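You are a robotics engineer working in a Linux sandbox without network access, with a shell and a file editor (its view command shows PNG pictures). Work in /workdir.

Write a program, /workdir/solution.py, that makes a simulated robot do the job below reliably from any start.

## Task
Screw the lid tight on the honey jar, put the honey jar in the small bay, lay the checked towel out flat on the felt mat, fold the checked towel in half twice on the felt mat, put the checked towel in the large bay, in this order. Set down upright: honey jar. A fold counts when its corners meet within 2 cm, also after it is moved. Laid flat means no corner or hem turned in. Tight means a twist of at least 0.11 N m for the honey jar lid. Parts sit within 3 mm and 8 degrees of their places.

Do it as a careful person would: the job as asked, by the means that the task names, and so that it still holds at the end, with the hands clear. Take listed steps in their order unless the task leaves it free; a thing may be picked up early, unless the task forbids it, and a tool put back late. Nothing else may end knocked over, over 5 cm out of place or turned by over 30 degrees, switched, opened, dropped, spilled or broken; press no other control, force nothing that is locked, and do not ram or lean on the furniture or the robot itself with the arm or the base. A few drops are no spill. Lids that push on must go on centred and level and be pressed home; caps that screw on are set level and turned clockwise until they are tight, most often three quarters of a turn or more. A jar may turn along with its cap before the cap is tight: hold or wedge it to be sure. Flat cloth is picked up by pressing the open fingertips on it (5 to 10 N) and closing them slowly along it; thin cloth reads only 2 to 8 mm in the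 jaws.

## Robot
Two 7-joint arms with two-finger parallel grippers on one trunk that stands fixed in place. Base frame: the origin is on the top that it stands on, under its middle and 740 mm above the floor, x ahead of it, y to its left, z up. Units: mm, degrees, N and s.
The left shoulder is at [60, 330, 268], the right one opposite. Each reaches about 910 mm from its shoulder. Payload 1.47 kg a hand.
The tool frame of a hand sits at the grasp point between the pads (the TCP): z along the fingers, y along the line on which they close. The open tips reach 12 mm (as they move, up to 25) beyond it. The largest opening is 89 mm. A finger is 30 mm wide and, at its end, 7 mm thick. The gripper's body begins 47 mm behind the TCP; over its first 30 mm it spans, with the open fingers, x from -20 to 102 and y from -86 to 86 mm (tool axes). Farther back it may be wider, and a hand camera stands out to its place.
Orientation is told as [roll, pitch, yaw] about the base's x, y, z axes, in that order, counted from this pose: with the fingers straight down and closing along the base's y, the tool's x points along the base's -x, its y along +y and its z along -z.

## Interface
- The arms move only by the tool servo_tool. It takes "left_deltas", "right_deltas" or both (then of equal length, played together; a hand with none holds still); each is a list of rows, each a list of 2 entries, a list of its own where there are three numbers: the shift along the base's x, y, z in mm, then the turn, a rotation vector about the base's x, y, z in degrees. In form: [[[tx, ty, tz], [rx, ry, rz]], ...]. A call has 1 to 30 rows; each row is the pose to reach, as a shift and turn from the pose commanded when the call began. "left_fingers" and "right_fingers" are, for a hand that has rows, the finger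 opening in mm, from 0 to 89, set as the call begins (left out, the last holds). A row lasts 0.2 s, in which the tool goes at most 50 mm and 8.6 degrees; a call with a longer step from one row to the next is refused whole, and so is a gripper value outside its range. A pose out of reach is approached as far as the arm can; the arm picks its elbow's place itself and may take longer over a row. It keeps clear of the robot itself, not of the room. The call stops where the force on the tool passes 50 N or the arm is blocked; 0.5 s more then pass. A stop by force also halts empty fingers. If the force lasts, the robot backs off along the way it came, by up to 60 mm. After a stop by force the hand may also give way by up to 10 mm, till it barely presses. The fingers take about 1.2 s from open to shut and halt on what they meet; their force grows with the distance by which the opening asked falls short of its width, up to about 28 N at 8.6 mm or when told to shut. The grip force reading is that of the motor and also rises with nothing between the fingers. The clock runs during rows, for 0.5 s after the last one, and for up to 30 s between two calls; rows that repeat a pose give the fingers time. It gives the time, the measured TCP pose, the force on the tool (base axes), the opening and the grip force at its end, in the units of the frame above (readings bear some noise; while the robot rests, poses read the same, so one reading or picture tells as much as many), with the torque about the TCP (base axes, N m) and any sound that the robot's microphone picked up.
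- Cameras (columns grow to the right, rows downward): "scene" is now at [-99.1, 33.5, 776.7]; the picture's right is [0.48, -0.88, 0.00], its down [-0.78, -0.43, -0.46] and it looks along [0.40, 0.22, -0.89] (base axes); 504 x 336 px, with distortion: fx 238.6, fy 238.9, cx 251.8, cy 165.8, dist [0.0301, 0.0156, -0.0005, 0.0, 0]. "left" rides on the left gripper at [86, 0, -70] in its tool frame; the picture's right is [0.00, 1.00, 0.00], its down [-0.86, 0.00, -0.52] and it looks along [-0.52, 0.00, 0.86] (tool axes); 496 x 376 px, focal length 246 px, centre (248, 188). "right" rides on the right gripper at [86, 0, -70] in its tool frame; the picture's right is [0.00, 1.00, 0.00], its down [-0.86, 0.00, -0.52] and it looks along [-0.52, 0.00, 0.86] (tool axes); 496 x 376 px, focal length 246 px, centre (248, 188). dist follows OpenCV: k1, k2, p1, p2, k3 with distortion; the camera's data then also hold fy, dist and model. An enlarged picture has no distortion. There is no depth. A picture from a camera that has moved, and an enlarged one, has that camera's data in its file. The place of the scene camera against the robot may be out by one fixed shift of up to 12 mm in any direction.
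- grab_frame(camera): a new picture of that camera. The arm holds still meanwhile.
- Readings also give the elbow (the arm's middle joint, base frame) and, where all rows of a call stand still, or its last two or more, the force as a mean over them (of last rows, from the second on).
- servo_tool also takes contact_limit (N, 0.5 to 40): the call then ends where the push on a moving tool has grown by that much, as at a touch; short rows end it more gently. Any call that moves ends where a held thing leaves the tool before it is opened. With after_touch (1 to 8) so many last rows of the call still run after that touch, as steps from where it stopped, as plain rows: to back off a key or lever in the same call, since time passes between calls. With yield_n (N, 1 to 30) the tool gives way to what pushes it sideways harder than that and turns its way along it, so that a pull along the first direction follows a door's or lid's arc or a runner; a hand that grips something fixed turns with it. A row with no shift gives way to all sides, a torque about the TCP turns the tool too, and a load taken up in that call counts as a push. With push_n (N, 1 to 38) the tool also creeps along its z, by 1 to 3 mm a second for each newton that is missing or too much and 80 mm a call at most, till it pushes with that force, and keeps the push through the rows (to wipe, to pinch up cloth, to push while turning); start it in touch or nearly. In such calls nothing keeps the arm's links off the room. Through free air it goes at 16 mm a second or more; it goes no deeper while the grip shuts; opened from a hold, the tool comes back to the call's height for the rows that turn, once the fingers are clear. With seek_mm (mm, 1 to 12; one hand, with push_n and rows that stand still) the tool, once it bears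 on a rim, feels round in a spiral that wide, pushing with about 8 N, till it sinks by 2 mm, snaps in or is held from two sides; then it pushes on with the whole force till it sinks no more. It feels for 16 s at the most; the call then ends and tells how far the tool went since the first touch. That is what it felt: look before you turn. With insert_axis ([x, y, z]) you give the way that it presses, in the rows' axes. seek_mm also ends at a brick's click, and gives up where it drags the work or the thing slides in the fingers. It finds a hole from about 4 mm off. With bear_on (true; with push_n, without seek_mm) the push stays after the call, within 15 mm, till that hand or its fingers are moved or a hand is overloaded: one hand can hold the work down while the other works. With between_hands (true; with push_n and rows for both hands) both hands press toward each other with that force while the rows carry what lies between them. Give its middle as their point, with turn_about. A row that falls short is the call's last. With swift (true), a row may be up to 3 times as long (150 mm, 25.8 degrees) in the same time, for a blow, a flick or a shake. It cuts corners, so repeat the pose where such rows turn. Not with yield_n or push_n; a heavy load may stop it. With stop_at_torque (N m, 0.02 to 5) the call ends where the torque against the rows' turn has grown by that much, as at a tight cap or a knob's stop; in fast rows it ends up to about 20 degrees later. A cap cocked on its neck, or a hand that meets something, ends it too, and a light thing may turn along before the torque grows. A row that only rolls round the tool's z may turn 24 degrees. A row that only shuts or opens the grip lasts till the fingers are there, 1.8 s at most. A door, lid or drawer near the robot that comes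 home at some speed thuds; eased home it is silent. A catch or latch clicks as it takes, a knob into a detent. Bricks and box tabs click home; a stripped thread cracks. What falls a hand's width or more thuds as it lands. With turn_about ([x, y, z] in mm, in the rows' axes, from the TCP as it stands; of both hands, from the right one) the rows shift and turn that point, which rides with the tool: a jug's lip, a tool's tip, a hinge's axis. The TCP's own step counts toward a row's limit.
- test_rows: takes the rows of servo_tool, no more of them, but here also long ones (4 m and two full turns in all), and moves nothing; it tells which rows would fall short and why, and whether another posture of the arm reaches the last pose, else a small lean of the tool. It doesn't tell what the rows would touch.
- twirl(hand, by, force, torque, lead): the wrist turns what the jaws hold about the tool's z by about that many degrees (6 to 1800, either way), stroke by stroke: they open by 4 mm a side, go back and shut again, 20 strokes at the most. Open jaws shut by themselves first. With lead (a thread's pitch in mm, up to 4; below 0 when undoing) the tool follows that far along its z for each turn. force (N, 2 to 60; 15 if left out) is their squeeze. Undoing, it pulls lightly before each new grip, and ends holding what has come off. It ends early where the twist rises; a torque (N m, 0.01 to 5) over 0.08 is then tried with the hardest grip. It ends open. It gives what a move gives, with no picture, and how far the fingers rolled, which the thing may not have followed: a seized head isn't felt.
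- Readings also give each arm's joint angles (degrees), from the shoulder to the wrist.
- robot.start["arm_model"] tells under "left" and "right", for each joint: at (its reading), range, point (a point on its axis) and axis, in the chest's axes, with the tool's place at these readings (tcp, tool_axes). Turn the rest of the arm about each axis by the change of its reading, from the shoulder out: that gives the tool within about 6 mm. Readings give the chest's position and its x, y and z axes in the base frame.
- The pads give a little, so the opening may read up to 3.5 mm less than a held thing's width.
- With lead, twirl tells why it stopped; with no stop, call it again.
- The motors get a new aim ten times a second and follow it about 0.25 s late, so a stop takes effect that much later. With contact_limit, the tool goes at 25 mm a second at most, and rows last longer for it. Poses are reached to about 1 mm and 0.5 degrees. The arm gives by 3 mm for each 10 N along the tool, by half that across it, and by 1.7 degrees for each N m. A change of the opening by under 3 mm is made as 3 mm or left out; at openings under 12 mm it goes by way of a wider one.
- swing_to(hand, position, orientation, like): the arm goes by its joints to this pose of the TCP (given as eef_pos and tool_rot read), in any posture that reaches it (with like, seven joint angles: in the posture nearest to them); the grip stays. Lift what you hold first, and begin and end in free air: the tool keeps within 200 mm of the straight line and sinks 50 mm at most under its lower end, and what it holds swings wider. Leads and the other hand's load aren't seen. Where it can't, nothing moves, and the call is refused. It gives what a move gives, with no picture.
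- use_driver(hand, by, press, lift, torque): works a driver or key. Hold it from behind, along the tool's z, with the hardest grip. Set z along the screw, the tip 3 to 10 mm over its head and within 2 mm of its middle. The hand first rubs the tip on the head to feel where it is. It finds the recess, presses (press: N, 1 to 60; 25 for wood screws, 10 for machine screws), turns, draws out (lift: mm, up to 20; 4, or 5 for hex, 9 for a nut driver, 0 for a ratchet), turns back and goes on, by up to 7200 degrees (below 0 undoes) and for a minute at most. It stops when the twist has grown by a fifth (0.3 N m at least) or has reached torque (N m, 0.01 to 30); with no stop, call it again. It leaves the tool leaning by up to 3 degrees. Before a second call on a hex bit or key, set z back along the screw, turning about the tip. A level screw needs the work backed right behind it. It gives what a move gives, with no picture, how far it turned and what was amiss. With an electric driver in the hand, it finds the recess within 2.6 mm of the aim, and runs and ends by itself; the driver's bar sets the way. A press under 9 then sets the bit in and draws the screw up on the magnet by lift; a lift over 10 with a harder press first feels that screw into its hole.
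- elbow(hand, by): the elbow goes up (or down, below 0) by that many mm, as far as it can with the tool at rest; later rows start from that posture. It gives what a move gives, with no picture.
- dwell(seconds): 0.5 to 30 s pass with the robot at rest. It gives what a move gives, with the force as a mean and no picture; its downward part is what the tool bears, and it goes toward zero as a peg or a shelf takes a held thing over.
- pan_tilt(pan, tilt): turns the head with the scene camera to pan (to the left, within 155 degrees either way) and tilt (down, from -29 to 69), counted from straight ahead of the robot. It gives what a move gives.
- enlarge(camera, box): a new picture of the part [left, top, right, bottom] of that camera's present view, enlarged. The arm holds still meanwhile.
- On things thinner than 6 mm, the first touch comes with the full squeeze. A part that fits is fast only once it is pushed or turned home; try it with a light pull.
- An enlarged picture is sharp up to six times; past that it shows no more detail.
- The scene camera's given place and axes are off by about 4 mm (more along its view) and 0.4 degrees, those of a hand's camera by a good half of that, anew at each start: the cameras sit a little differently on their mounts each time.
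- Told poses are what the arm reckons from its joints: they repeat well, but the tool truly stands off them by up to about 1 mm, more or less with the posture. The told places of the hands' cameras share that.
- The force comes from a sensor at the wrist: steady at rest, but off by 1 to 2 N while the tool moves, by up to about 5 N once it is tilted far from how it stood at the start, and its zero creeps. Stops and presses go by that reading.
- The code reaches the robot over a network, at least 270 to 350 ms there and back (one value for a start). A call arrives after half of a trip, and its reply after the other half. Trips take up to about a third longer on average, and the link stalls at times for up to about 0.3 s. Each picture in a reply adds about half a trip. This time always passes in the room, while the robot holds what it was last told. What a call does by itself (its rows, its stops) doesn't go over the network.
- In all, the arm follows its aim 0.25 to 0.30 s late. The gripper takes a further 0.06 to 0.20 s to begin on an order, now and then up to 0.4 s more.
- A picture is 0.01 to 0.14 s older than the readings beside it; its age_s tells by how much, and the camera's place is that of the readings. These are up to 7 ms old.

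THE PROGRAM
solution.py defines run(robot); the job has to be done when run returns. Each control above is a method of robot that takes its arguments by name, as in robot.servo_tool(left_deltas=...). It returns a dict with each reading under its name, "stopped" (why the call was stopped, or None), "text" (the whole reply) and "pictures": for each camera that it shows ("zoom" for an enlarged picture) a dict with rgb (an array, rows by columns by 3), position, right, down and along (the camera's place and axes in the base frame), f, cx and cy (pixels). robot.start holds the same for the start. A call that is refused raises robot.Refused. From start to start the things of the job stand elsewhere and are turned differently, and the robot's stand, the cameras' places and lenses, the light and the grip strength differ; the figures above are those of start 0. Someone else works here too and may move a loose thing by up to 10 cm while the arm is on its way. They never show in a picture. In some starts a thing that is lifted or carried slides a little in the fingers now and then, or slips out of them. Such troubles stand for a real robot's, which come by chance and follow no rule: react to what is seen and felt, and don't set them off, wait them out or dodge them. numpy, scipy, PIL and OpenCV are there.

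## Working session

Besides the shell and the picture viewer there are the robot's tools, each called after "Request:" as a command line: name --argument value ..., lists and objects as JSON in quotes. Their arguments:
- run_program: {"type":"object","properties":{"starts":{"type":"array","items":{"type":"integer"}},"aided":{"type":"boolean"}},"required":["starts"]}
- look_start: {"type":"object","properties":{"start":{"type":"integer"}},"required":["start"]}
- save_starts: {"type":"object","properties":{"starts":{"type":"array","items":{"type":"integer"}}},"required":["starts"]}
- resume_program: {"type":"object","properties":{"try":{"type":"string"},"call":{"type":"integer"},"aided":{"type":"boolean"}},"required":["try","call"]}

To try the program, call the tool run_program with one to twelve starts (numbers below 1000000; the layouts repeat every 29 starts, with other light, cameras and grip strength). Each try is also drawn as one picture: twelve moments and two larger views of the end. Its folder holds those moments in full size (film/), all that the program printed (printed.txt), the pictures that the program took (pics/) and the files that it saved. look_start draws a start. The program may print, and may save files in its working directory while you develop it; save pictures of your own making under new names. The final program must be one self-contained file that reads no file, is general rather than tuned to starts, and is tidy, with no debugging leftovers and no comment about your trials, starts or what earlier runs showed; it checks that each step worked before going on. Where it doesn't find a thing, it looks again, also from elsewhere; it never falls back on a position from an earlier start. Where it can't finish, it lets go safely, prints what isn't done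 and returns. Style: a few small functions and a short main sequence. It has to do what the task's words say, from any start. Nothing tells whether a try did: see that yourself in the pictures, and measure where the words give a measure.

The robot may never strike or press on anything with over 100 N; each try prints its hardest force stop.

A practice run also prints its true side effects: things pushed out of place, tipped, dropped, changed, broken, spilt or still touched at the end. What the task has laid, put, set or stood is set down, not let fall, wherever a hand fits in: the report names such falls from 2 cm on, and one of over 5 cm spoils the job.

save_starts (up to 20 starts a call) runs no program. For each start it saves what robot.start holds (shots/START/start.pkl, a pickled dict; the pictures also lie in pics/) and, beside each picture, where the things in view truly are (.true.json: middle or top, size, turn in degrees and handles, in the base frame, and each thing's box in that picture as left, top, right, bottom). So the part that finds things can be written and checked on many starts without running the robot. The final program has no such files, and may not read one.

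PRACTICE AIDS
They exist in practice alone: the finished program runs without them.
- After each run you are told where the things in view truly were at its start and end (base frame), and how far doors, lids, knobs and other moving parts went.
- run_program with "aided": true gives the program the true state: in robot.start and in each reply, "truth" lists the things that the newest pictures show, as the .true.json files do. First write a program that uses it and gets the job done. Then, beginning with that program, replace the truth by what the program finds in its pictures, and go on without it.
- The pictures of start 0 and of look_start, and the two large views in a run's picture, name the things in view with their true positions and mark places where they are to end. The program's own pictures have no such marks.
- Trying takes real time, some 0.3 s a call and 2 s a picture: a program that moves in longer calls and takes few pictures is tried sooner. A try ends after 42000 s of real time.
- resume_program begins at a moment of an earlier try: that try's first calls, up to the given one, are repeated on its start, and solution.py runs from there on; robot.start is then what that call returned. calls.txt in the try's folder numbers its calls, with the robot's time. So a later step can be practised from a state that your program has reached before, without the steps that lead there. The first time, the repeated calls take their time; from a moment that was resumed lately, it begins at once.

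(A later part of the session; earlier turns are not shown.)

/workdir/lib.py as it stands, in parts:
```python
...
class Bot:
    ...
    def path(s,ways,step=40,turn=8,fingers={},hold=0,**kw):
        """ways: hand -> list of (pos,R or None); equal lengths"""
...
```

```bash
cd /workdir && cat src/b_vision.py; cat tmp/f4.py; cat tmp/fake.py
```

```text
# ---------------------------------------------------------------- seeing

def colour_cast(rgb):
    """How much too warm the picture is, judged by its coolest parts: the table and the mat."""
    pixels = cv2.blur(np.float32(rgb), (5, 5))[::3, ::3]
    pixels = pixels[pixels[..., 1] > 60] + 8
    return np.percentile(np.log(pixels[:, 0] / pixels[:, 1]), 10) + 0.22 if len(pixels) else 0.0


def camera_shift(picture):
    """How far a hand's camera sits off its told place, in its own axes, judged by the open fingers."""
    corner, size, play, zoom, depth = np.array([100, 221]), np.array([63, 46]), 16, 4, 112
    shape = np.zeros(size[::-1] * zoom, np.float32)
    cv2.fillPoly(shape, [np.int32((FINGER_END_IN_VIEW - corner) * zoom)], -1)
    light = np.log(np.minimum(np.float32(picture["rgb"]).max(-1), 100) + 10)
    (left, top), (right, bottom) = corner - play, corner + size + play
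    due = FINGER_END_IN_VIEW[1:3].mean(0) - [picture["cx"], picture["cy"]]
    seen = []
    for side in (light, light[:, ::-1]):
        match = cv2.matchTemplate(cv2.resize(side[top:bottom, left:right], None, fx=zoom, fy=zoom), shape, cv2.TM_CCOEFF_NORMED)
        seen.append(due + np.array(cv2.minMaxLoc(match)[3]) / zoom - play)
    middle = np.array([seen[0][0] - seen[1][0], seen[0][1] + seen[1][1], 2 * picture["f"]]) / (seen[0][0] + seen[1][0])
    return (np.array([0, due[1], picture["f"]]) - due[0] * middle) * depth / picture["f"]


class View:
    """A picture redrawn as a map of one level: rows along x, columns along y."""

    def __init__(self, picture, centre, half, z, step=1.0):
        self.step, self.origin = step, np.asarray(centre[:2], float) - half
        self.z, self.camera = z, np.asarray(picture["position"])
        rows, columns = np.mgrid[:int(2 * half / step), :int(2 * half / step)]
        self.xy = self.origin + step * np.stack([rows, columns], -1)
        ray = np.dstack([self.xy, np.full(rows.shape, z)]) - picture["position"]
        depth = np.maximum(ray @ picture["along"], 1)
        u = np.float32(ray @ picture["right"] / depth * picture["f"] + picture["cx"] - 0.5)
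        v = np.float32(ray @ picture["down"] / depth * picture["f"] + picture["cy"] - 0.5)
        clear = np.full(picture["rgb"].shape[:2], 255, np.uint8)
        for finger in picture["fingers"]:
            cv2.fillPoly(clear, [finger], 0)
        self.seen = cv2.remap(clear, u, v, cv2.INTER_LINEAR) == 255
        self.rgb = cv2.remap(np.float32(picture["rgb"]), u, v, cv2.INTER_LINEAR, borderMode=cv2.BORDER_REPLICATE)
        logs = np.log(cv2.GaussianBlur(self.rgb, (0, 0), 1.0 / step) + 8)
        cast = colour_cast(picture["rgb"])
        self.red = logs[..., 0] - logs[..., 1] - cast
        self.blue = logs[..., 2] - logs[..., 1] + 0.6 * cast

    def outline(self, mask):
        """The points round the largest patch of the mask, or None."""
        contours, _ = cv2.findContours(np.uint8(mask), cv2.RETR_EXTERNAL, cv2.CHAIN_APPROX_NONE)
        if not contours:
            return None
        return self.origin + self.step * max(contours, key=cv2.contourArea)[:, 0, ::-1]

    def opened(self, mask, size):
        """The mask without what is narrower than the size."""
        brush = np.ones((round(size / self.step) | 1,) * 2, np.uint8)
        return cv2.morphologyEx(np.uint8(mask), cv2.MORPH_OPEN, brush) > 0

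    def within(self, polygon):
        mask = np.zeros(self.seen.shape, np.uint8)
        cv2.fillConvexPoly(mask, np.int32(np.round((polygon - self.origin) / self.step))[:, ::-1], 1)
        return mask > 0

    def sight(self, height):
        """Where the camera's lines of sight to the map pass that height."""
        return self.xy + (self.camera[:2] - self.xy) * (height - self.z) / (self.camera[2] - self.z)

    def behind(self, columns):
        """What is seen through upright columns, each given by its middle, radius, bottom and top."""
        mask = np.zeros(self.seen.shape, bool)
        for centre, size, bottom, top in columns:
            low, high = self.sight(bottom), self.sight(min(top, self.camera[2] - 1))
            share = ((centre - low) * (high - low)).sum(-1) / np.maximum(((high - low) ** 2).sum(-1), 1e-6)
            mask |= np.linalg.norm(low + np.clip(share, 0, 1)[..., None] * (high - low) - centre, axis=-1) < size
        return mask

    def mean_round(self, layer, size):
        brush = cv2.getStructuringElement(cv2.MORPH_ELLIPSE, (round(size / self.step) | 1,) * 2)
        return cv2.filter2D(np.float32(layer), -1, brush / brush.sum())


class Box:
    """A rectangle on the table, its first axis pointing away from the robot, its second to the left."""

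    def __init__(self, points):
        corners = cv2.boxPoints(cv2.minAreaRect(np.float32(points))).astype(float)
        ahead = max(np.roll(corners, 1, 0) - corners, key=lambda side: unit(side)[0])
        self.axes = np.array([unit(ahead), direction(heading(ahead) + 90)])
        self.centre = corners.mean(0)
        self.size = np.ptp(corners @ self.axes.T, axis=0)

    def at(self, ahead, left):
        return self.centre + np.array([ahead, left]) @ self.axes

    def corners(self):
        return [self.at(*self.size / 2 * [ahead, left]) for ahead in (1, -1) for left in (1, -1)]

    def local(self, points):
        return (np.asarray(points)[..., :2] - self.centre) @ self.axes.T

    def measures(self, size, slack):
        return np.abs(np.sort(self.size) - np.sort(size)).max() < slack


class Table:
    """Where the mat and the tray are, and how far ahead the table ends."""

    def __init__(self, mat, tray):
        self.mat, self.tray = mat, tray
        self.edge = mat.at(MAT_SIZE[0] / 2 + 30, 0)[0]
        self.brink = self.edge + 25


def lid_match(picture, near, half, z):
    """How well a gold circle of the lid's size shows at this height, and the middle of its top."""
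    view = View(picture, near, half + 35, z, 0.5 if half < 150 else 1.0)
    smooth = cv2.GaussianBlur(view.rgb, (0, 0), 0.6 / view.step)
    dx, dy = np.gradient(smooth, view.step, axis=(0, 1))
    edge = ((dx + 1j * dy) ** 2).sum(-1) / ((dx**2 + dy**2).sum(-1) + 60)
    span = np.arange(-30, 30.1, view.step)
    spoke = span[:, None] + 1j * span
    ring = np.exp(-0.5 * ((np.abs(spoke) - LID_WIDTH / 2) / 0.6) ** 2)
    ring = ring / ring.sum() * np.exp(2j * np.angle(spoke))
    roundness = cv2.filter2D(edge.real, -1, ring.real) + cv2.filter2D(edge.imag, -1, ring.imag)
    roundness *= view.mean_round((view.red > -0.1) & (view.red < 0.3), 40) > 0.75
    best = np.unravel_index(roundness.argmax(), roundness.shape)
    return roundness[best], np.append(view.xy[best], z)


def find_lid(picture, near, half, levels=(LID_HEIGHT, LID_ON_JAR)):
    """The middle of the lid's top, at the level where it shows best, or None."""
    score, top = max((lid_match(picture, near, half, z) for z in levels), key=lambda match: match[0] - match[1][2] / 900)
    return top if score > 0.62 else None


def find_jar(picture, near, half, lid=None):
    """Roughly the middle of the standing jar, open or closed, or None. A lid elsewhere is left out."""
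    filled, crowded = [], []
    for z in (6, 22, 38, 54):
        view = View(picture, near, half + 60, z, 1.0 if half < 150 else 2.0)
        warm = np.clip((view.red + 0.17) / 0.16, 0, 1) * (view.seen & ~view.behind(PEDESTALS + lid_column(lid)))
        filled.append(view.mean_round(warm * table_area(view), 48))
        crowded.append(view.mean_round(np.maximum(warm, ~view.seen), 110))
    score = np.min(filled, 0) * (np.mean(crowded, 0) < 0.55)
    best = np.unravel_index(score.argmax(), score.shape)
    summit = (score > score[best] - 0.08) & (np.linalg.norm(view.xy - view.xy[best], axis=-1) < 25)
    return view.xy[summit].mean(0) if score[best] > 0.6 else None


def lid_column(top):
    return [] if top is None else [(top[:2], LID_WIDTH / 2 + 7, top[2] - LID_HEIGHT - 4, top[2] + 4)]


def table_area(view, known=()):
    """Where the table and the mat lie, with all that is on them. Points known to be on the table count in."""
    bare = view.opened(view.seen & (view.red < -0.08) & (view.rgb[..., 1] > 50), 12)
    _, labels, stats, _ = cv2.connectedComponentsWithStats(np.uint8(bare))
    wide = bare & (stats[labels, cv2.CC_STAT_AREA] * view.step**2 > 4000)
    points = np.float32(np.vstack([view.xy[wide], *known]))
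    return view.within(cv2.convexHull(points)[:, 0]) if len(points) else wide


def find_mat(picture):
    view = View(picture, picture["position"], 750, MAT_TOP, 1.5)
    outline = view.outline(view.opened(view.seen & (view.red < -0.08) & (view.blue < -0.07), 10))
    mat = None if outline is None else Box(outline)
    return mat if mat and mat.measures(MAT_SIZE, 25) else None


def find_brink(picture, near):
    """How far ahead the table ends."""
    view = View(picture, near, 60, 0, 0.5)
    bare = view.opened(view.seen & (view.red < -0.08) & (view.rgb[..., 1] > 50), 5)
    return np.median([view.xy[column, 0, 0].max() + 1 for column in bare.T if column.any()] or near[0])


def find_tray(picture):
    """The tray's rim, with its first axis pointing to the end that has the small bay."""
    view = View(picture, picture["position"], 500, TRAY_HEIGHT)
    outline = view.outline(view.opened(view.seen & table_area(view) & (view.red > 0) & (view.blue < -0.2), 9))
    tray = None if outline is None else Box(outline)
    if not tray or not tray.measures(TRAY_SIZE, 14):
        return None
    if tray.size[1] > tray.size[0]:
        tray.axes = np.array([tray.axes[1], -tray.axes[0]])
    along, across = np.moveaxis(tray.local(view.xy), -1, 0)
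    ridges = np.abs(np.dstack(np.gradient(cv2.GaussianBlur(view.rgb[..., 1], (0, 0), 2))) @ tray.axes[0])
    ends = [ridges[(np.abs(along - end * TRAY_DIVIDER) < 20) & (np.abs(across) < 80)].mean() for end in (1, -1)]
    tray.axes *= np.sign(ends[0] - ends[1])
    return tray


def find_towel(picture, table, near, half, z=MAT_TOP):
    """The towel's outline on the table, or None."""
    view = View(picture, near, half, z, 1.0 if half < 250 else 1.5)
    cloth = view.seen & table_area(view, table.mat.corners()) & (view.red > -0.06) & ~view.behind(PEDESTALS)
    for height in (0, TRAY_HEIGHT / 2, TRAY_HEIGHT):
        cloth &= (np.abs(table.tray.local(view.sight(height))) > np.array(TRAY_SIZE) / 2 + 10).any(-1)
    _, labels = cv2.connectedComponents(np.uint8(view.opened(cloth, 3)))
    striped = np.bincount(labels[cloth & (view.red > 0.3)], minlength=labels.max() + 1) * view.step**2 > 150
    return view.outline(striped[labels] & (labels > 0))


def find_in_bay(picture, tray):
    """The outline of the cloth in the large bay, or None."""
    view = View(picture, tray.at(LARGE_BAY, 0), 220, TRAY_FLOOR + 4 * LAYER)
    along, across = np.moveaxis(tray.local(view.xy), -1, 0)
    inside = (np.abs(along - LARGE_BAY) < 152) & (np.abs(across) < TRAY_SIZE[1] / 2 - 4)
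    outline = view.outline(view.opened(view.seen & inside & (view.blue > -0.22) & (view.red > -0.06), 5))
    return outline if outline is not None and area(outline) > 4000 else None


def sides_from(outline, toward, start, end):
    """The outline's furthest point that way, and its stretches between these distances from it."""
    ring = np.roll(outline, -np.argmax(outline @ toward), axis=0)
    sides = []
    for way in (ring, ring[::-1]):
        gone = np.maximum.accumulate(np.linalg.norm(way - ring[0], axis=1))
        sides.append(way[(gone >= min(start, gone[-1] / 2)) & (gone <= end)])
    return ring[0], sides


def tip_of(outline, toward):
    """The outline's furthest point that way, and the directions of the two sides that leave it."""
    tip, sides = sides_from(outline, toward, 20, 60)
    return tip, [unit(side[-1] - tip) for side in sides]


def corner_of(outline, toward):
    """Where the two sides at the outline's furthest point that way meet, and how much cloth is missing there."""
    tip, sides = sides_from(outline, toward, 50, 110)
    normals = np.array([across(unit(side[-1] - side[0])) for side in sides])
    if abs(np.linalg.det(normals)) < 0.7:
        return tip, 100.0
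    corner = np.linalg.solve(normals, [normal @ side.mean(0) for normal, side in zip(normals, sides)])
    return corner, np.linalg.norm(outline - corner, axis=1).min()


def upper_flap(picture, outline):
    """Of the two flaps of a towel laid down by its diagonal: the hand on the upper one's side, and its tip."""
    flaps = {hand: tip_of(outline, np.array([1, 0.5 * SIDE[hand]])) for hand in HANDS}
    left, right = flaps["left"][0], flaps["right"][0]
    shorter, longer = sorted((left, right), key=lambda tip: tip[0])
    between = outline[(outline[:, 1] < left[1]) & (outline[:, 1] > right[1]) & (outline[:, 0] > shorter[0] - 120)]
    notch = between[between[:, 0].argmin()] if len(between) else shorter
    if left[1] - right[1] < 80 or longer[0] - shorter[0] > 70 or shorter[0] - notch[0] < 15:
        return ("left" if longer[1] > 0 else "right"), longer
    slope = np.dstack(np.gradient(View(picture, notch - [48, 0], 32, MAT_TOP).red))
    strength = np.linalg.norm(slope, axis=-1) + 1e-9
    # Where the flaps overlap, the stripes run along the hems of the upper one.
    agreement = lambda hand: sum((strength**2 * np.exp(-(slope @ side / strength / 0.2) ** 2)).sum() for side in flaps[hand][1])
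    hand = max(HANDS, key=agreement)
    return hand, flaps[hand][0]


def area(outline):
    return cv2.contourArea(np.float32(outline))
import sys,glob,os,numpy as np,itertools;sys.path.insert(0,'/workdir/tmp')
from f3 import calls_of
run=sys.argv[1];only=sys.argv[2:]
spread=lambda C:max(np.linalg.norm((a-b)[:2]) for a,b in itertools.combinations(C,2))
for d in sorted(glob.glob(f'/workdir/runs/{run}_start*')):
    if only and d.split('start')[-1] not in only:continue
    calls=calls_of(d)
    print('==',d.split('start')[-1],[l for l in open(d+'/log.txt') if 'VARIANT' in l][0][12:].strip().replace("'",''),calls[-1]['h'].split()[1:3])
    for i in [k for k,c in enumerate(calls) if 'release<fold_lengthwise' in c['h']]:
        C0=calls[i]['C'];order=sorted(range(4),key=lambda k:(-(C0[k,1]>C0[:,1].mean()).astype(int),-C0[k,2]))
        for j,c in enumerate(calls[i:],i):
            for n in c['notes']:
                if n.startswith(('hems','crease','packet','clamp','fold_and','stopped','! st')):
                    X=c['C'][order];print('  ',c['h'].split()[0],' '.join(n.split())[:62].ljust(50),str(X.tolist()).replace(' ',''),'S=%.0f'%spread(X) if n.startswith(('packet','clamp')) else '')
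            if any(n.startswith('fold_and') for n in c['notes']):break
# dry run with a kinematic stand-in, to catch plain coding errors
import sys,os,pickle;sys.path.insert(0,'/workdir');os.chdir('/workdir/tmp')
import dev,numpy as np,vis,glob
from scipy.spatial.transform import Rotation as R
M=dev.load()
class B(M.Box):
    def __init__(s,c,size): s.centre=np.array(c,float);s.size=np.array(size,float);s.axes=np.eye(2)
class Fake:
    class Refused(Exception):pass
    def __init__(s):
        s.start=pickle.load(open('/workdir/shots/0/start.pkl','rb'));s.s={k:v for k,v in s.start.items() if k.startswith(('left','right'))};s.t=0;s.w=50;s.tq=0;s.n=0
    def setp(s,h,p,r):
        s.s[h+'_eef_pos']=list(p);s.s[h+'_tool_rot']=list(r.as_euler('xyz',degrees=True))
    def out(s): s.n+=1;return {**s.s,'stopped':None,'text':'','time':s.t}
    def servo_tool(s,**k):
        for h in M.HANDS:
            rows=k.get(h+'_deltas')
            if not rows: continue
            assert len(rows)<=30
            P=np.array([[0,0,0]]+[r[0] for r in rows]);Q=R.from_rotvec([[0,0,0]]+[r[1] for r in rows],degrees=True)
            assert np.linalg.norm(np.diff(P,axis=0),axis=1).max()<=50
            d=np.degrees((Q[1:]*Q[:-1].inv()).magnitude()).max();assert d<=8.6 or 'push_n' in k,d
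            s.setp(h,np.add(s.s[h+'_eef_pos'],rows[-1][0]),Q[-1]*R.from_euler('xyz',s.s[h+'_tool_rot'],degrees=True))
            j=list(s.s[h+'_joint angles']);j[6]+=M.SIDE[h]*sum((Q[i+1]*Q[i].inv()).as_rotvec(degrees=True)[2] for i in range(len(rows)));s.s[h+'_joint angles']=j
            if h+'_fingers' in k: s.s[h+'_gripper_width']=k[h+'_fingers'] or s.w
            if 'push_n' in k: s.s[h+'_force']=[0,0,-2.2]
            if 'stop_at_torque' in k: s.s[h+'_ft_torque']=[0,0,.2]
        s.t+=len(k.get('left_deltas') or k['right_deltas'])*.2+.9
        return s.out()
    def swing_to(s,hand,position,orientation,like):
        s.setp(hand,position,R.from_euler('xyz',orientation,degrees=True));s.s[hand+'_joint angles']=like;s.t+=3.5;return s.out()
    def grab_frame(s,camera): return {'pictures':{camera:None}}
import warnings;warnings.simplefilter('ignore')
f=Fake();rig=M.Rig(f);MAT=np.array(eval(os.environ.get('MAT','265,110')));mat=B(MAT,(410,550));tray=B(MAT+[10,425],(400,244))
M.find_mat=lambda p:mat;M.find_tray=lambda p:tray
M.find_lid=lambda p,near,half,levels=(12,):np.array([200.,-200,levels[0]]) if half>200 else np.array([*near[:2],levels[0]],float)
M.cloth_ahead=lambda *a:3.
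M.lid_match=lambda *a:(.8,None)
M.find_jar=lambda p,near,half,lid=None:np.array([230.,-300]) if half>200 else np.array(near[:2],float)
def rect(c,a,b): 
    k=np.array([[a,b],[a,-b],[-a,-b],[-a,b],[a,b]])/2+c;return np.vstack([np.linspace(k[i],k[i+1],200)[:-1] for i in range(4)])
S={'o':rect([310,70],300,450)}
M.find_towel=lambda p,tray,near,half:S['o']
M.Rig.picture=lambda s,h:None;M.Rig.overview=lambda s:None
M.upper_flap=lambda p,o:('right',np.array([480.,-90]))
def see_tip(rig,hand,tray,near,toward):
    M.look(rig,hand,near,220);return rect(near-np.where(toward>=0,1,-1)*[100,100],200,200)
M.see_tip=see_tip
M.View=lambda *a:type('V',(),{'rgb':np.zeros((3,3,3))})
M.Rig.picture=lambda s,h:{'rgb':np.ones((3,3,3))}
Fake.dwell=lambda s,**k:s.out()
M.find_towel=lambda p,tray,near,half,z=0:S['o']
if __name__=='__main__':
    M.VARIANT.update(eval(os.environ.get('V','{}')))
    f.w=50;S['o']=rect(MAT+[45,-40],333,460)
    table=M.survey(rig);jar=M.close_jar(rig,table);M.stow_jar(rig,table,jar);print(f.t,f.n);f.w=4
    corners=M.spread(rig,table);print(f.t)
    M.find_brink=lambda p,near:near[0]
    M.VARIANT['slack']=99;M.find_in_bay=lambda *a:S['o']
    ch=M.clamp_hems
    def ch2(rig,t,y):S['o']=rect([t.brink+23-78,30],160,460);return ch(rig,t,y)
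    M.clamp_hems=ch2
    so=M.slip_off
    def so2(*a,**k):S['o']=rect([MAT[0]+120,min(MAT[1]+35,220)-100],170,240);return so(*a,**k)
    M.slip_off=so2
    if 'v' in sys.argv:
        old=f.servo_tool;import kin;CH={h:kin.Chain(f.start,h) for h in M.HANDS};Q={};PT={}
        def st(**k):
            r=old(**k);rig.state.update(r);out=[]
            for h in M.HANDS:
                if h+'_deltas' in k:
                    p=rig.pose(h);a=M.bearing(h,p);q,e=CH[h].ik(p[:3],M.tool_axes(p),Q.get(h,np.array([-M.SIDE[h]*a,0,0,130,0,60,M.SIDE[h]*(p[5]-a-180)])),w3=.01);Q[h]=q;PT[h]=np.vstack([CH[h].fk(q)[2][[3,5,6]],p[:3]])
                    out.append(f"{h[0]}{p.round().astype(int)}q{q.round().astype(int)}e{e:.0f}")
            line=lambda P:np.vstack([np.linspace(P[i],P[i+1],12) for i in range(3)])
            d=np.linalg.norm(line(PT['left'])[:24,None]-line(PT['right'])[None],axis=-1).min() if len(PT)==2 else 0
            print(round(f.t),[x.name for x in __import__('traceback').extract_stack() if x.name not in('go','move','call','st','grip')][-1],*out,'d%.0f'%d);return r
        f.servo_tool=st
    M.spread=lambda *a:corners;M.fold_and_stow(rig,table);print(f.t,f.n);M.let_go(rig)
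```

```bash
cd /workdir && python3 tmp/f4.py 071 && cat tmp/f3.py && cat tmp/exp3.py tmp/sol_exp.py tmp/exp.json; nproc; ps aux | head -20
```

```text
== 56 {slack: 45} ['t=978.8', 'r=3228']
   #409 hems 2.9                                           [[596,234,-23],[588,235,-28],[600,-204,-2],[592,-205,-18]] 
   #413 crease [451.1 15.2] 439.1430584157258              [[596,234,-23],[588,235,-28],[600,-204,-2],[592,-205,-18]] 
   #438 packet on the mat [399.7 95.8] [191. 244.3] 0.8737257894036738 [[501,33,4],[494,1,4],[486,-16,11],[485,-16,4]] S=52
   #462 clamp 3.5                                          [[501,34,4],[493,5,4],[478,-11,12],[478,-11,4]] S=51
   #474 packet in the large bay [302.6 587.5] [236.1 175.8] 0.93001178 [[208,678,14],[194,673,11],[196,667,7],[189,658,12]] S=28
== 58 {hang: 15, last: -45, bias: 5, slack: 45} ['t=519.0', 'r=2046']
   #187 hems 2.7                                           [[542,241,-10],[538,242,-11],[550,-208,0],[543,-208,-11]] 
   #191 crease [400.4 15.3] 389.4148365490935              [[542,241,-10],[538,242,-11],[550,-208,0],[543,-208,-11]] 
   #216 packet on the mat [396.6 117.7] [176.7 233.9] 0.92795381398810 [[487,27,3],[475,17,6],[488,18,12],[488,17,4]] S=16
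   #240 clamp 5.1                                          [[485,31,4],[474,24,8],[477,48,16],[478,34,8]] S=24
   #252 packet in the large bay [253. 628.6] [236.2 173.5] 0.827115227 [[143,718,9],[143,716,7],[185,708,7],[160,715,7]] S=43
== 59 {hang: 45, last: -22, bias: -3, low: 17, slack: 45} ['t=488.0', 'r=1852']
   #172 hems 2.9                                           [[545,244,-8],[537,244,-16],[535,-198,-28],[531,-198,-31]] 
   #176 crease [401.4 15.4] 390.4066715998057              [[545,244,-8],[537,244,-16],[535,-198,-28],[531,-198,-31]] 
   #201 packet on the mat [399.6 39.4] [168.3 239.3] 0.954618479295860 [[463,-46,5],[477,-57,4],[482,-63,8],[465,-61,4]] S=25
   #225 clamp 3.5                                          [[463,-40,6],[476,-53,4],[478,-53,15],[459,-54,6]] S=20
   #237 packet in the large bay [245.2 531.8] [236. 165.4] 0.950776558 [[147,619,16],[139,619,7],[149,619,7],[138,591,11]] S=30
== 60 {lag: 2, slack: 45} ['t=603.3', 'r=2093']
   #237 hems 10.8                                          [[549,244,0],[547,238,-3],[548,-201,-15],[541,-205,-18]] 
   #241 crease [401. 15.2] 390.99417118037934              [[550,244,-1],[547,238,-4],[548,-201,-15],[541,-205,-18]] 
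   #266 packet on the mat [391.5 38.3] [180.3 241.5] 0.95082641319927 [[482,-55,4],[475,-56,5],[475,-65,9],[469,-67,6]] S=18
   #290 clamp 3.6                                          [[481,-45,4],[474,-47,5],[463,-55,12],[460,-58,7]] S=25
   #302 packet in the large bay [244.2 525.5] [240.2 178.4] 0.90384994 [[143,623,15],[144,618,12],[149,609,7],[137,600,10]] S=24
== 61 {slack: 45} ['t=192.3', 'r=227']
== 62 {hang: 15, last: -45, bias: 5, slack: 45} ['t=549.6', 'r=2051']
   #197 hems 2.5                                           [[595,238,-8],[591,243,-13],[597,-209,-14],[590,-204,-16]] 
   #201 crease [451.7 15.2] 440.7375162207127              [[595,238,-9],[591,242,-13],[597,-209,-14],[590,-204,-17]] 
   #226 packet on the mat [394.2 93. ] [177.7 247.8] 0.922373893058298 [[486,17,4],[473,-10,4],[491,-10,5],[485,-10,4]] S=30
   #250 clamp 3.1                                          [[485,21,6],[471,-5,4],[479,4,9],[475,-1,5]] S=30
   #262 packet in the large bay [304.3 567.2] [250.2 166.1] 0.85949372 [[207,646,9],[187,632,8],[217,647,8],[191,638,7]] S=34
== 63 {hang: 45, last: -22, bias: -3, low: 17, slack: 45} ['t=509.7', 'r=1940']
   #182 hems 2.8                                           [[594,239,-10],[593,241,-11],[597,-211,-2],[594,-211,-8]] 
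   #186 crease [450.7 15.3] 436.6568329799849              [[594,239,-10],[593,241,-11],[597,-211,-2],[595,-211,-8]] 
   #211 packet on the mat [395.8 91.6] [192.7 248.5] 0.903964295676986 [[496,14,7],[485,-4,4],[476,-21,8],[478,-22,4]] S=40
   #235 clamp 3.6                                          [[493,24,7],[483,4,4],[468,-8,9],[469,-11,4]] S=42
   #247 packet in the large bay [300.6 573.3] [238.6 186.1] 0.88061035 [[206,676,7],[197,671,8],[193,646,7],[189,651,9]] S=33
== 65 {jut: 27, bias: -2, slack: 45} ['t=477.1', 'r=1809']
   #177 hems 3.0                                           [[546,236,-16],[541,237,-21],[552,-201,-16],[548,-205,-22]] 
   #181 crease [404.3 15.1] 390.33048590645274             [[546,236,-16],[540,237,-21],[552,-201,-16],[548,-205,-22]] 
   #206 packet on the mat [394.4 40.9] [179.7 237. ] 0.931521913180833 [[478,-51,4],[475,-55,5],[492,-61,12],[492,-63,1]] S=19
   #230 clamp 4.1                                          [[468,-30,4],[464,-33,5],[477,-37,13],[479,-42,4]] S=17
   #242 packet in the large bay [251.8 527.9] [231.5 164.6] 0.92157877 [[153,613,11],[159,613,9],[168,611,7],[151,618,7]] S=18
== 67 {lag: 2, slack: 45} ['t=546.2', 'r=2095']
   #199 hems 2.9                                           [[599,243,-6],[596,240,-6],[598,-205,-6],[590,-208,-11]] 
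   #203 crease [450.6 14.9] 437.5575085839736              [[599,243,-6],[596,240,-6],[598,-205,-6],[590,-208,-11]] 
   #228 packet on the mat [386.3 98.5] [180.9 241.3] 0.929647436620077 [[466,-2,4],[462,-3,5],[481,-4,7],[474,-11,4]] S=19
   #252 clamp 4.1                                          [[467,7,4],[462,5,5],[471,10,9],[465,4,6]] S=10
   #264 packet in the large bay [287.4 581.1] [233.3 164. ] 0.94749643 [[179,661,15],[180,658,13],[188,662,7],[179,655,9]] S=11
== 74 {slack: 45} ['t=675.1', 'r=2631']
   #262 hems 2.7                                           [[488,245,-4],[500,233,-23],[494,-204,-9],[495,-212,-8]] 
   #266 crease [349.8 15.6] 335.81910940987746             [[488,245,-4],[500,233,-23],[494,-204,-9],[495,-212,-8]] 
   #291 packet on the mat [348.6 50.7] [189.5 246. ] 0.907697942353582 [[435,-48,4],[451,-19,1],[435,-59,4],[438,-64,5]] S=47
   #315 clamp 12.4                                         [[430,-40,4],[449,-12,1],[417,-51,4],[418,-51,6]] S=50
   #327 packet in the large bay [197.7 527.2] [249.1 188.9] 0.87261149 [[93,609,11],[114,624,7],[73,584,8],[93,597,7]] S=57
== 78 {slack: 45} ['t=623.4', 'r=2256']
   #242 hems 2.9                                           [[594,237,-14],[592,236,-15],[594,-207,-11],[591,-207,-14]] 
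   #246 crease [449.1 15.4] 434.06198180877647             [[594,237,-14],[592,236,-15],[594,-207,-11],[591,-207,-14]] 
   #271 packet on the mat [390.6 38.6] [180.7 243.1] 0.944385008238410 [[487,-36,5],[478,-52,4],[483,-65,6],[474,-72,4]] S=38
   #295 clamp 11.7                                         [[483,-38,6],[474,-51,4],[464,-64,8],[457,-71,4]] S=42
   #307 packet in the large bay [277.3 536.8] [241.3 188.1] 0.88441347 [[181,621,9],[181,627,7],[168,598,7],[157,585,16]] S=48
== 80 {lag: 18, slack: 45} ['t=499.8', 'r=1872']
   #179 hems 2.7                                           [[597,242,-9],[595,239,-9],[597,-208,-1],[594,-211,-6]] 
   #183 crease [450.5 14.9] 437.5421937556151              [[597,242,-9],[595,239,-9],[597,-208,-1],[594,-211,-7]] 
   #208 packet on the mat [384.3 116.6] [182.1 236.7] 0.93013858755904 [[467,22,4],[458,20,5],[476,14,9],[477,11,5]] S=21
   #232 clamp 4.6                                          [[466,28,4],[456,26,6],[465,21,11],[466,19,8]] S=12
   #244 packet in the large bay [289.2 678.6] [223.7 183.9] 0.85072156 [[183,749,9],[184,744,8],[219,757,7],[193,768,7]] S=37
import os,sys,re,json,numpy as np,glob
run=sys.argv[1];only=sys.argv[2:]
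def calls_of(d):
    calls=[];C=None;top=''
    for l in open(d+'/log.txt'):
        if l.startswith('#'):calls.append(dict(h=l,C=C,w={},notes=[],top=top))
        elif '* checked towel' in l:C=calls[-1]['C']=np.array(json.loads(l.split('checked towel')[1].split(' open')[0]));top=calls[-1]['top']=l.split('top=')[1].strip()
        elif re.match(r' +[lr] \[',l):calls[-1]['w'][l.split()[0]]=(re.search(r'w=([\d.]+)',l)[1],np.array(re.search(r'\[([^]]*)\]',l)[1].split(),float).round().astype(int).tolist())
        elif l.startswith('>>>') and calls:calls[-1]['notes'].append(l[4:].strip()[:70])
        elif l.startswith('      ! stopped'):calls[-1]['notes'].append(l.strip()[:50])
    return calls
if __name__=='__main__':
  for d in sorted(glob.glob(f'/workdir/runs/{run}_start*')):
    if only and d.split('start')[-1] not in only:continue
    calls=calls_of(d)
    i=[k for k,c in enumerate(calls) if 'release<fold_lengthwise' in c['h']]
    if not i:continue
    C0=calls[i[0]]['C'];order=sorted(range(4),key=lambda k:(-(C0[k,1]>C0[:,1].mean()).astype(int),-C0[k,2]))
    print('==',d.split('start')[-1],[l for l in open(d+'/log.txt') if 'VARIANT' in l][0][12:].strip())
    last=None
    for c in calls[i[0]-1:i[0]+int(os.environ.get('N',34))]:
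        X=c['C'][order].tolist()
        if X!=last or c['notes']:print(c['h'].split()[0],c['h'].split()[4][:9],str(X).replace(' ',''),c['top'],str(c['w']).replace(' ','').replace("'",''),*c['notes'])
        last=X
import numpy as np,json,os
MATS={'59':(265,110),'65':(265,110),'63':(315,160),'80':(315,260),'78':(315,110),'58':(265,210)}
def go(M,rig,spy):
    s=os.getcwd().split('start')[-1].split('_')[0];c=MATS[s]
    cfg=json.load(open('/workdir/tmp/exp.json'));M.VARIANT.update(cfg);M.print('VARIANT',M.VARIANT)
    box=lambda c,size:M.Box([np.array(c[:2])+np.array(size)/2*[a,b] for a in(1,-1) for b in(1,-1)])
    table=M.Table(box(c,M.MAT_SIZE),box(np.add(c,[10,425]),M.TRAY_SIZE))
    for h in M.HANDS:rig.pinched[h]=M.touching_point(rig.pose(h))
    span=M.span_of(rig);crease=table.brink+cfg.get('jut',M.JUT)-M.STRIP_DEPTH
    M.carry_edge(rig,[[crease+70,M.STRIP_MIDDLE,30],[crease,M.STRIP_MIDDLE,M.MAT_TOP+5]],span,step=25)
    def fold_lengthwise():
        middle=M.between_tips(rig)[:2];M.release(rig,M.HANDS,24);return middle
    middle=fold_lengthwise()
    if cfg.get('pics'):
        old=rig.move
        def move(ways,*a,**k):
            if len(ways)==2:
                for i in range(len(ways['left'])):
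                    rig.picture('right');r=old({h:ways[h][i:i+1] for h in ways},*a,**k)
                return r
            return old(ways,*a,**k)
        rig.move=move
    packet=M.fold_across(rig,table,middle)
    if cfg.get('stow'):
        M.clamp_packet(rig,table,packet);M.lay_in_bay(rig,table.tray)
import sys,os,traceback,time;sys.path.insert(0,'/workdir');sys.path.insert(0,'/workdir/tmp')
import dev, numpy as np
def run(robot):
    M=dev.load();spy=dev.Spy(robot);rig=M.Rig(spy)
    M.print=lambda *a:(print(*a),spy.log('>>>',*a))
    print(time.strftime('%T'))
    import exp3
    try:exp3.go(M,rig,spy)
    except M.Trouble as t:M.print('TROUBLE',t,[f.name for f in traceback.extract_tb(t.__traceback__)][1:])
    print(time.strftime('%T'))
{"slack":45,"pics":1}
2
USER       PID %CPU %MEM    VSZ   RSS TTY      STAT START   TIME COMMAND
root         1  0.2  0.3  65164 13276 ?        S<Ll 00:53   1:01 /process_api --firecracker-init --addr 0.0.0.0:2024 --max-ws-buffer-size 32768 --block-local-connections --log-vsock-port 5002 --control-vsock-port 5001 --listen-vsock-port 2024 --tcp-readiness-only --auth-required
root         2  0.0  0.0      0     0 ?        S    00:53   0:00 [kthreadd]
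root         3  0.0  0.0      0     0 ?        S    00:53   0:00 [pool_workqueue_release]
root         4  0.0  0.0      0     0 ?        I<   00:53   0:00 [kworker/R-rcu_gp]
root         5  0.0  0.0      0     0 ?        I<   00:53   0:00 [kworker/R-sync_wq]
root         6  0.0  0.0      0     0 ?        I<   00:53   0:00 [kworker/R-kvfree_rcu_reclaim]
root         7  0.0  0.0      0     0 ?        I<   00:53   0:00 [kworker/R-slub_flushwq]
root         8  0.0  0.0      0     0 ?        I<   00:53   0:00 [kworker/R-netns]
root        10  0.0  0.0      0     0 ?        I<   00:53   0:00 [kworker/0:0H-kblockd]
root        13  0.0  0.0      0     0 ?        I<   00:53   0:00 [kworker/R-mm_percpu_wq]
root        14  0.0  0.0      0     0 ?        S    00:53   0:00 [ksoftirqd/0]
root        15  0.0  0.0      0     0 ?        I    00:53   0:01 [rcu_preempt]
root        16  0.0  0.0      0     0 ?        S    00:53   0:00 [rcu_exp_par_gp_kthread_worker/0]
root        17  0.0  0.0      0     0 ?        S    00:53   0:00 [rcu_exp_gp_kthread_worker]
root        18  0.0  0.0      0     0 ?        S    00:53   0:00 [migration/0]
root        19  0.0  0.0      0     0 ?        I<   00:53   0:00 [kworker/R-vmap_drain]
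root        20  0.0  0.0      0     0 ?        I<   00:53   0:00 [kworker/R-vmap_drain_helpers]
root        21  0.0  0.0      0     0 ?        S    00:53   0:00 [cpuhp/0]
root        22  0.0  0.0      0     0 ?        S    00:53   0:00 [cpuhp/1]
```

```bash
cd /workdir && python3 tmp/f5.py 071 58 80 59 60 67 65 | cut -c1-190; cat tmp/show.py
```

```text
== 58
#220 look<see_ [[487,27,3],[475,17,6],[488,18,12],[488,17,4]] S=16 top 32 {} side [array(
#227 nip<pinch [[485,27,4],[473,17,8],[477,23,13],[478,22,8]] S=16 top 40 {r:(8.2,[319,212,34])}
#229 clamp_pac [[485,31,4],[474,23,8],[477,34,13],[478,31,8]] S=14 top 88 {r:(3.5,[320,197,93])}
#232 clamp_pac [[485,31,4],[474,24,8],[478,49,15],[478,34,7]] S=26 top 88 {l:(69.8,[404,184,50])}
#240 clamp_pac [[485,31,4],[474,24,8],[477,48,16],[478,34,8]] S=25 top 64 {} clamp 5.1
#241 carry<cla [[480,104,124],[479,101,120],[466,68,147],[482,101,137]] S=45 top 338 {l:(5.1,[414,85,314])}
#242 lay_in_ba [[36,714,109],[39,720,105],[70,706,132],[40,725,122]] S=43 top 323 {l:(5.1,[47,652,300])}
#245 lay_in_ba [[143,719,9],[143,717,7],[185,708,7],[160,716,7]] S=43 top 68 {l:(5.1,[302,651,46])}
#252 look<see_ [[143,718,9],[143,716,7],[185,708,7],[160,715,7]] S=43 top 53 {} packet in th The job is d
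== 59
#205 look<see_ [[463,-46,5],[477,-57,4],[482,-63,8],[465,-61,4]] S=26 top 27 {} side [array(
#212 nip<pinch [[462,-46,6],[476,-57,5],[477,-60,16],[460,-58,6]] S=23 top 30 {r:(3.8,[326,138,34])}
#214 clamp_pac [[463,-42,6],[476,-53,4],[477,-56,15],[460,-55,7]] S=22 top 86 {r:(3.5,[328,124,93])}
#217 clamp_pac [[463,-40,6],[476,-52,4],[478,-51,16],[460,-53,7]] S=21 top 86 {l:(70.1,[409,113,50])}
#225 clamp_pac [[463,-40,6],[476,-53,4],[478,-53,15],[459,-54,6]] S=22 top 66 {} clamp 3.5
#226 carry<cla [[479,46,124],[479,39,113],[470,14,114],[467,28,110]] S=35 top 341 {l:(3.5,[419,14,315])}
#227 lay_in_ba [[32,615,107],[40,612,96],[63,600,98],[48,597,93]] S=36 top 325 {l:(3.5,[47,551,299])}
#228 lay_in_ba [[28,615,108],[35,612,97],[59,601,98],[45,597,93]] S=35 top 325 {}
#230 lay_in_ba [[146,620,17],[139,619,7],[149,619,7],[137,591,11]] S=31 top 72 {l:(3.5,[302,550,46])}
#237 look<see_ [[147,619,16],[139,619,7],[149,619,7],[138,591,11]] S=30 top 30 {} packet in th The job is d
== 60
#270 look<see_ [[482,-55,4],[475,-56,5],[475,-65,9],[469,-67,6]] S=18 top 26 {} side [array(
#277 nip<pinch [[481,-54,4],[474,-56,5],[463,-63,12],[460,-66,7]] S=24 top 32 {r:(4.0,[319,144,33])}
#279 clamp_pac [[481,-46,4],[474,-48,5],[464,-55,12],[460,-59,7]] S=25 top 86 {r:(3.6,[320,130,93])}
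#290 clamp_pac [[481,-45,4],[474,-47,5],[463,-55,12],[460,-58,7]] S=25 top 68 {} clamp 3.6
#291 carry<cla [[484,33,123],[475,27,121],[461,10,116],[460,18,111]] S=33 top 342 {l:(3.6,[408,13,314])}
#292 lay_in_ba [[44,626,110],[47,616,107],[61,599,102],[56,600,97]] S=33 top 328 {l:(3.6,[49,546,300])}
#295 lay_in_ba [[141,622,15],[145,618,13],[149,609,7],[137,600,10]] S=23 top 74 {l:(4.0,[303,548,46])}
#302 look<see_ [[143,623,15],[144,618,12],[149,609,7],[137,600,10]] S=24 top 26 {} packet in th The job is d
== 65
#210 look<see_ [[478,-51,4],[475,-55,5],[492,-61,12],[492,-63,1]] S=19 top 29 {} side [array(
#217 nip<pinch [[472,-46,4],[469,-48,5],[482,-53,14],[483,-57,4]] S=17 top 35 {r:(7.0,[318,137,34])}
#218 rise<nip [[469,-40,4],[465,-43,5],[478,-47,14],[479,-52,4]] S=17 top 44 {r:(4.8,[317,138,44])}
#219 clamp_pac [[468,-30,4],[464,-33,5],[477,-36,14],[479,-41,4]] S=17 top 92 {r:(4.8,[318,125,94])}
#230 clamp_pac [[468,-30,4],[464,-33,5],[477,-37,13],[479,-42,4]] S=18 top 70 {} clamp 4.1
#231 carry<cla [[468,11,131],[470,8,131],[473,-8,132],[477,-1,122]] S=20 top 348 {l:(4.1,[414,15,314])}
#232 lay_in_ba [[51,604,116],[54,605,115],[73,605,115],[64,610,105]] S=22 top 332 {l:(4.1,[47,551,299])}
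#234 lay_in_ba [[48,604,117],[51,604,116],[69,605,115],[60,611,106]] S=21 top 333 {}
#235 lay_in_ba [[153,614,11],[159,614,10],[167,612,7],[151,619,7]] S=17 top 79 {l:(5.2,[302,549,46])}
#242 look<see_ [[153,613,11],[159,613,9],[168,611,7],[151,618,7]] S=18 top 43 {} packet in th The job is d
== 67
#232 look<see_ [[466,-2,4],[462,-3,5],[481,-4,7],[474,-11,4]] S=19 top 29 {} side [array(
#239 nip<pinch [[466,-2,4],[461,-3,5],[471,-1,9],[464,-7,6]] S=11 top 30 {r:(12.8,[314,197,32])}
#241 clamp_pac [[467,6,4],[462,4,5],[472,8,9],[465,1,6]] S=11 top 85 {r:(12.5,[314,182,91])}
#244 clamp_pac [[467,7,4],[462,5,5],[471,12,9],[465,5,6]] S=12 top 86 {l:(70.5,[400,171,50])}
#252 clamp_pac [[467,7,4],[462,5,5],[471,10,9],[465,4,6]] S=11 top 65 {} clamp 4.1
#253 carry<cla [[468,82,114],[456,78,111],[459,62,116],[453,65,109]] S=23 top 340 {l:(3.5,[404,72,315])}
#254 lay_in_ba [[91,664,100],[95,651,97],[112,653,101],[108,645,94]] S=26 top 325 {l:(3.5,[95,600,300])}
#255 lay_in_ba [[87,664,100],[89,651,97],[106,653,101],[103,645,93]] S=26 top 325 {}
#257 lay_in_ba [[178,661,15],[180,658,13],[188,662,7],[179,655,9]] S=13 top 70 {l:(3.5,[349,601,44])}
#264 look<see_ [[179,661,15],[180,658,13],[188,662,7],[179,655,9]] S=12 top 29 {} packet in th The job is d
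== 80
#212 look<see_ [[467,22,4],[458,20,5],[476,14,9],[477,11,5]] S=21 top 34 {} side [array(
#219 nip<pinch [[466,22,4],[455,21,6],[464,17,12],[465,14,8]] S=12 top 36 {r:(3.4,[311,210,32])}
#221 clamp_pac [[466,28,4],[456,26,6],[465,23,11],[466,20,8]] S=12 top 96 {r:(3.4,[312,197,92])}
#232 clamp_pac [[466,28,4],[456,26,6],[465,21,11],[466,19,8]] S=12 top 61 {} clamp 4.6
#233 carry<cla [[451,114,114],[440,108,112],[456,96,116],[457,107,110]] S=20 top 325 {l:(4.6,[411,92,316])}
#234 lay_in_ba [[79,743,98],[84,733,96],[96,744,99],[85,747,94]] S=17 top 304 {l:(4.6,[96,698,299])}
#237 lay_in_ba [[184,749,9],[184,744,8],[220,757,7],[193,768,7]] S=38 top 58 {l:(4.2,[350,699,46])}
#244 look<see_ [[183,749,9],[184,744,8],[219,757,7],[193,768,7]] S=37 top 49 {} packet in th The job is d
import sys,glob,json,cv2,numpy as np
# show.py out run scale cols starts -- who:cam[:nth] ...
out,run,scale,cols=sys.argv[1],sys.argv[2],float(sys.argv[3]),int(sys.argv[4]);k=sys.argv.index('--');starts=sys.argv[5:k];specs=sys.argv[k+1:]
tiles=[]
for s in starts:
    F=[(f,json.load(open(f)).get('who',[''])) for f in sorted(glob.glob(f'/workdir/runs/{run}_start{s}/my/*.json'))]
    for sp in specs:
        who,cam,*n=sp.split(':');n=int(n[0]) if n else -1
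        m=[f for f,w in F if who in '<'.join(w) and cam in f.split('/')[-1]]
        try:f=m[n]
        except IndexError:tiles.append(np.zeros((int(376*scale),int(496*scale),3),np.uint8));continue
        im=cv2.resize(cv2.imread(f.replace('.json','.png')),(int(496*scale),int(376*scale)),interpolation=cv2.INTER_AREA)
        cv2.putText(im,s+' '+f.split('/')[-1][:-5],(3,14),0,.45,(0,255,255),1);tiles.append(im)
while len(tiles)%cols:tiles.append(np.zeros_like(tiles[0]))
cv2.imwrite(out,np.vstack([np.hstack(tiles[i:i+cols]) for i in range(0,len(tiles),cols)]))
```

```bash
cd /workdir && cat > solution.py <<'E'
import sys;sys.path.insert(0,'/workdir')
import dev
def run(robot):
    print(robot.start['time'])
E
```

```text
(no output)
```

Request:
run_program --starts '[0]' --aided true

```text
start 0: the program ran to its end; ended at 0 s after 0 calls; force stops 0; side effects: none; picture: runs/074_start0/film.png
truly, at the start (base frame, mm): honey jar middle [308.0, -256.0, 31.0], turned 144.0 degrees; honey jar lid middle [220.0, -149.0, 6.0], turned -164.0 degrees; small bay top [427.0, 635.0, 6.0], turned 90.0 degrees; checked towel middle [311.0, 246.0, 26.0], its own corners [[180.0, 213.0, 10.0], [265.0, 282.0, 4.0], [422.0, 248.0, 7.0], [371.0, 202.0, 22.0]], 28% lying open; felt mat top [265.0, 210.0, 3.0], turned 90.0 degrees; gift tray middle [275.0, 635.0, 20.0], turned -90.0 degrees
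truly, at the end (base frame, mm): honey jar middle [308.0, -256.0, 31.0], turned 144.0 degrees; honey jar lid middle [220.0, -149.0, 6.0], turned -164.0 degrees; small bay top [427.0, 635.0, 6.0], turned 90.0 degrees; checked towel middle [311.0, 246.0, 26.0], its own corners [[180.0, 213.0, 10.0], [265.0, 282.0, 4.0], [422.0, 248.0, 7.0], [371.0, 202.0, 22.0]], 28% lying open; felt mat top [265.0, 210.0, 3.0], turned 90.0 degrees; gift tray middle [275.0, 635.0, 20.0], turned -90.0 degrees
0.0
```

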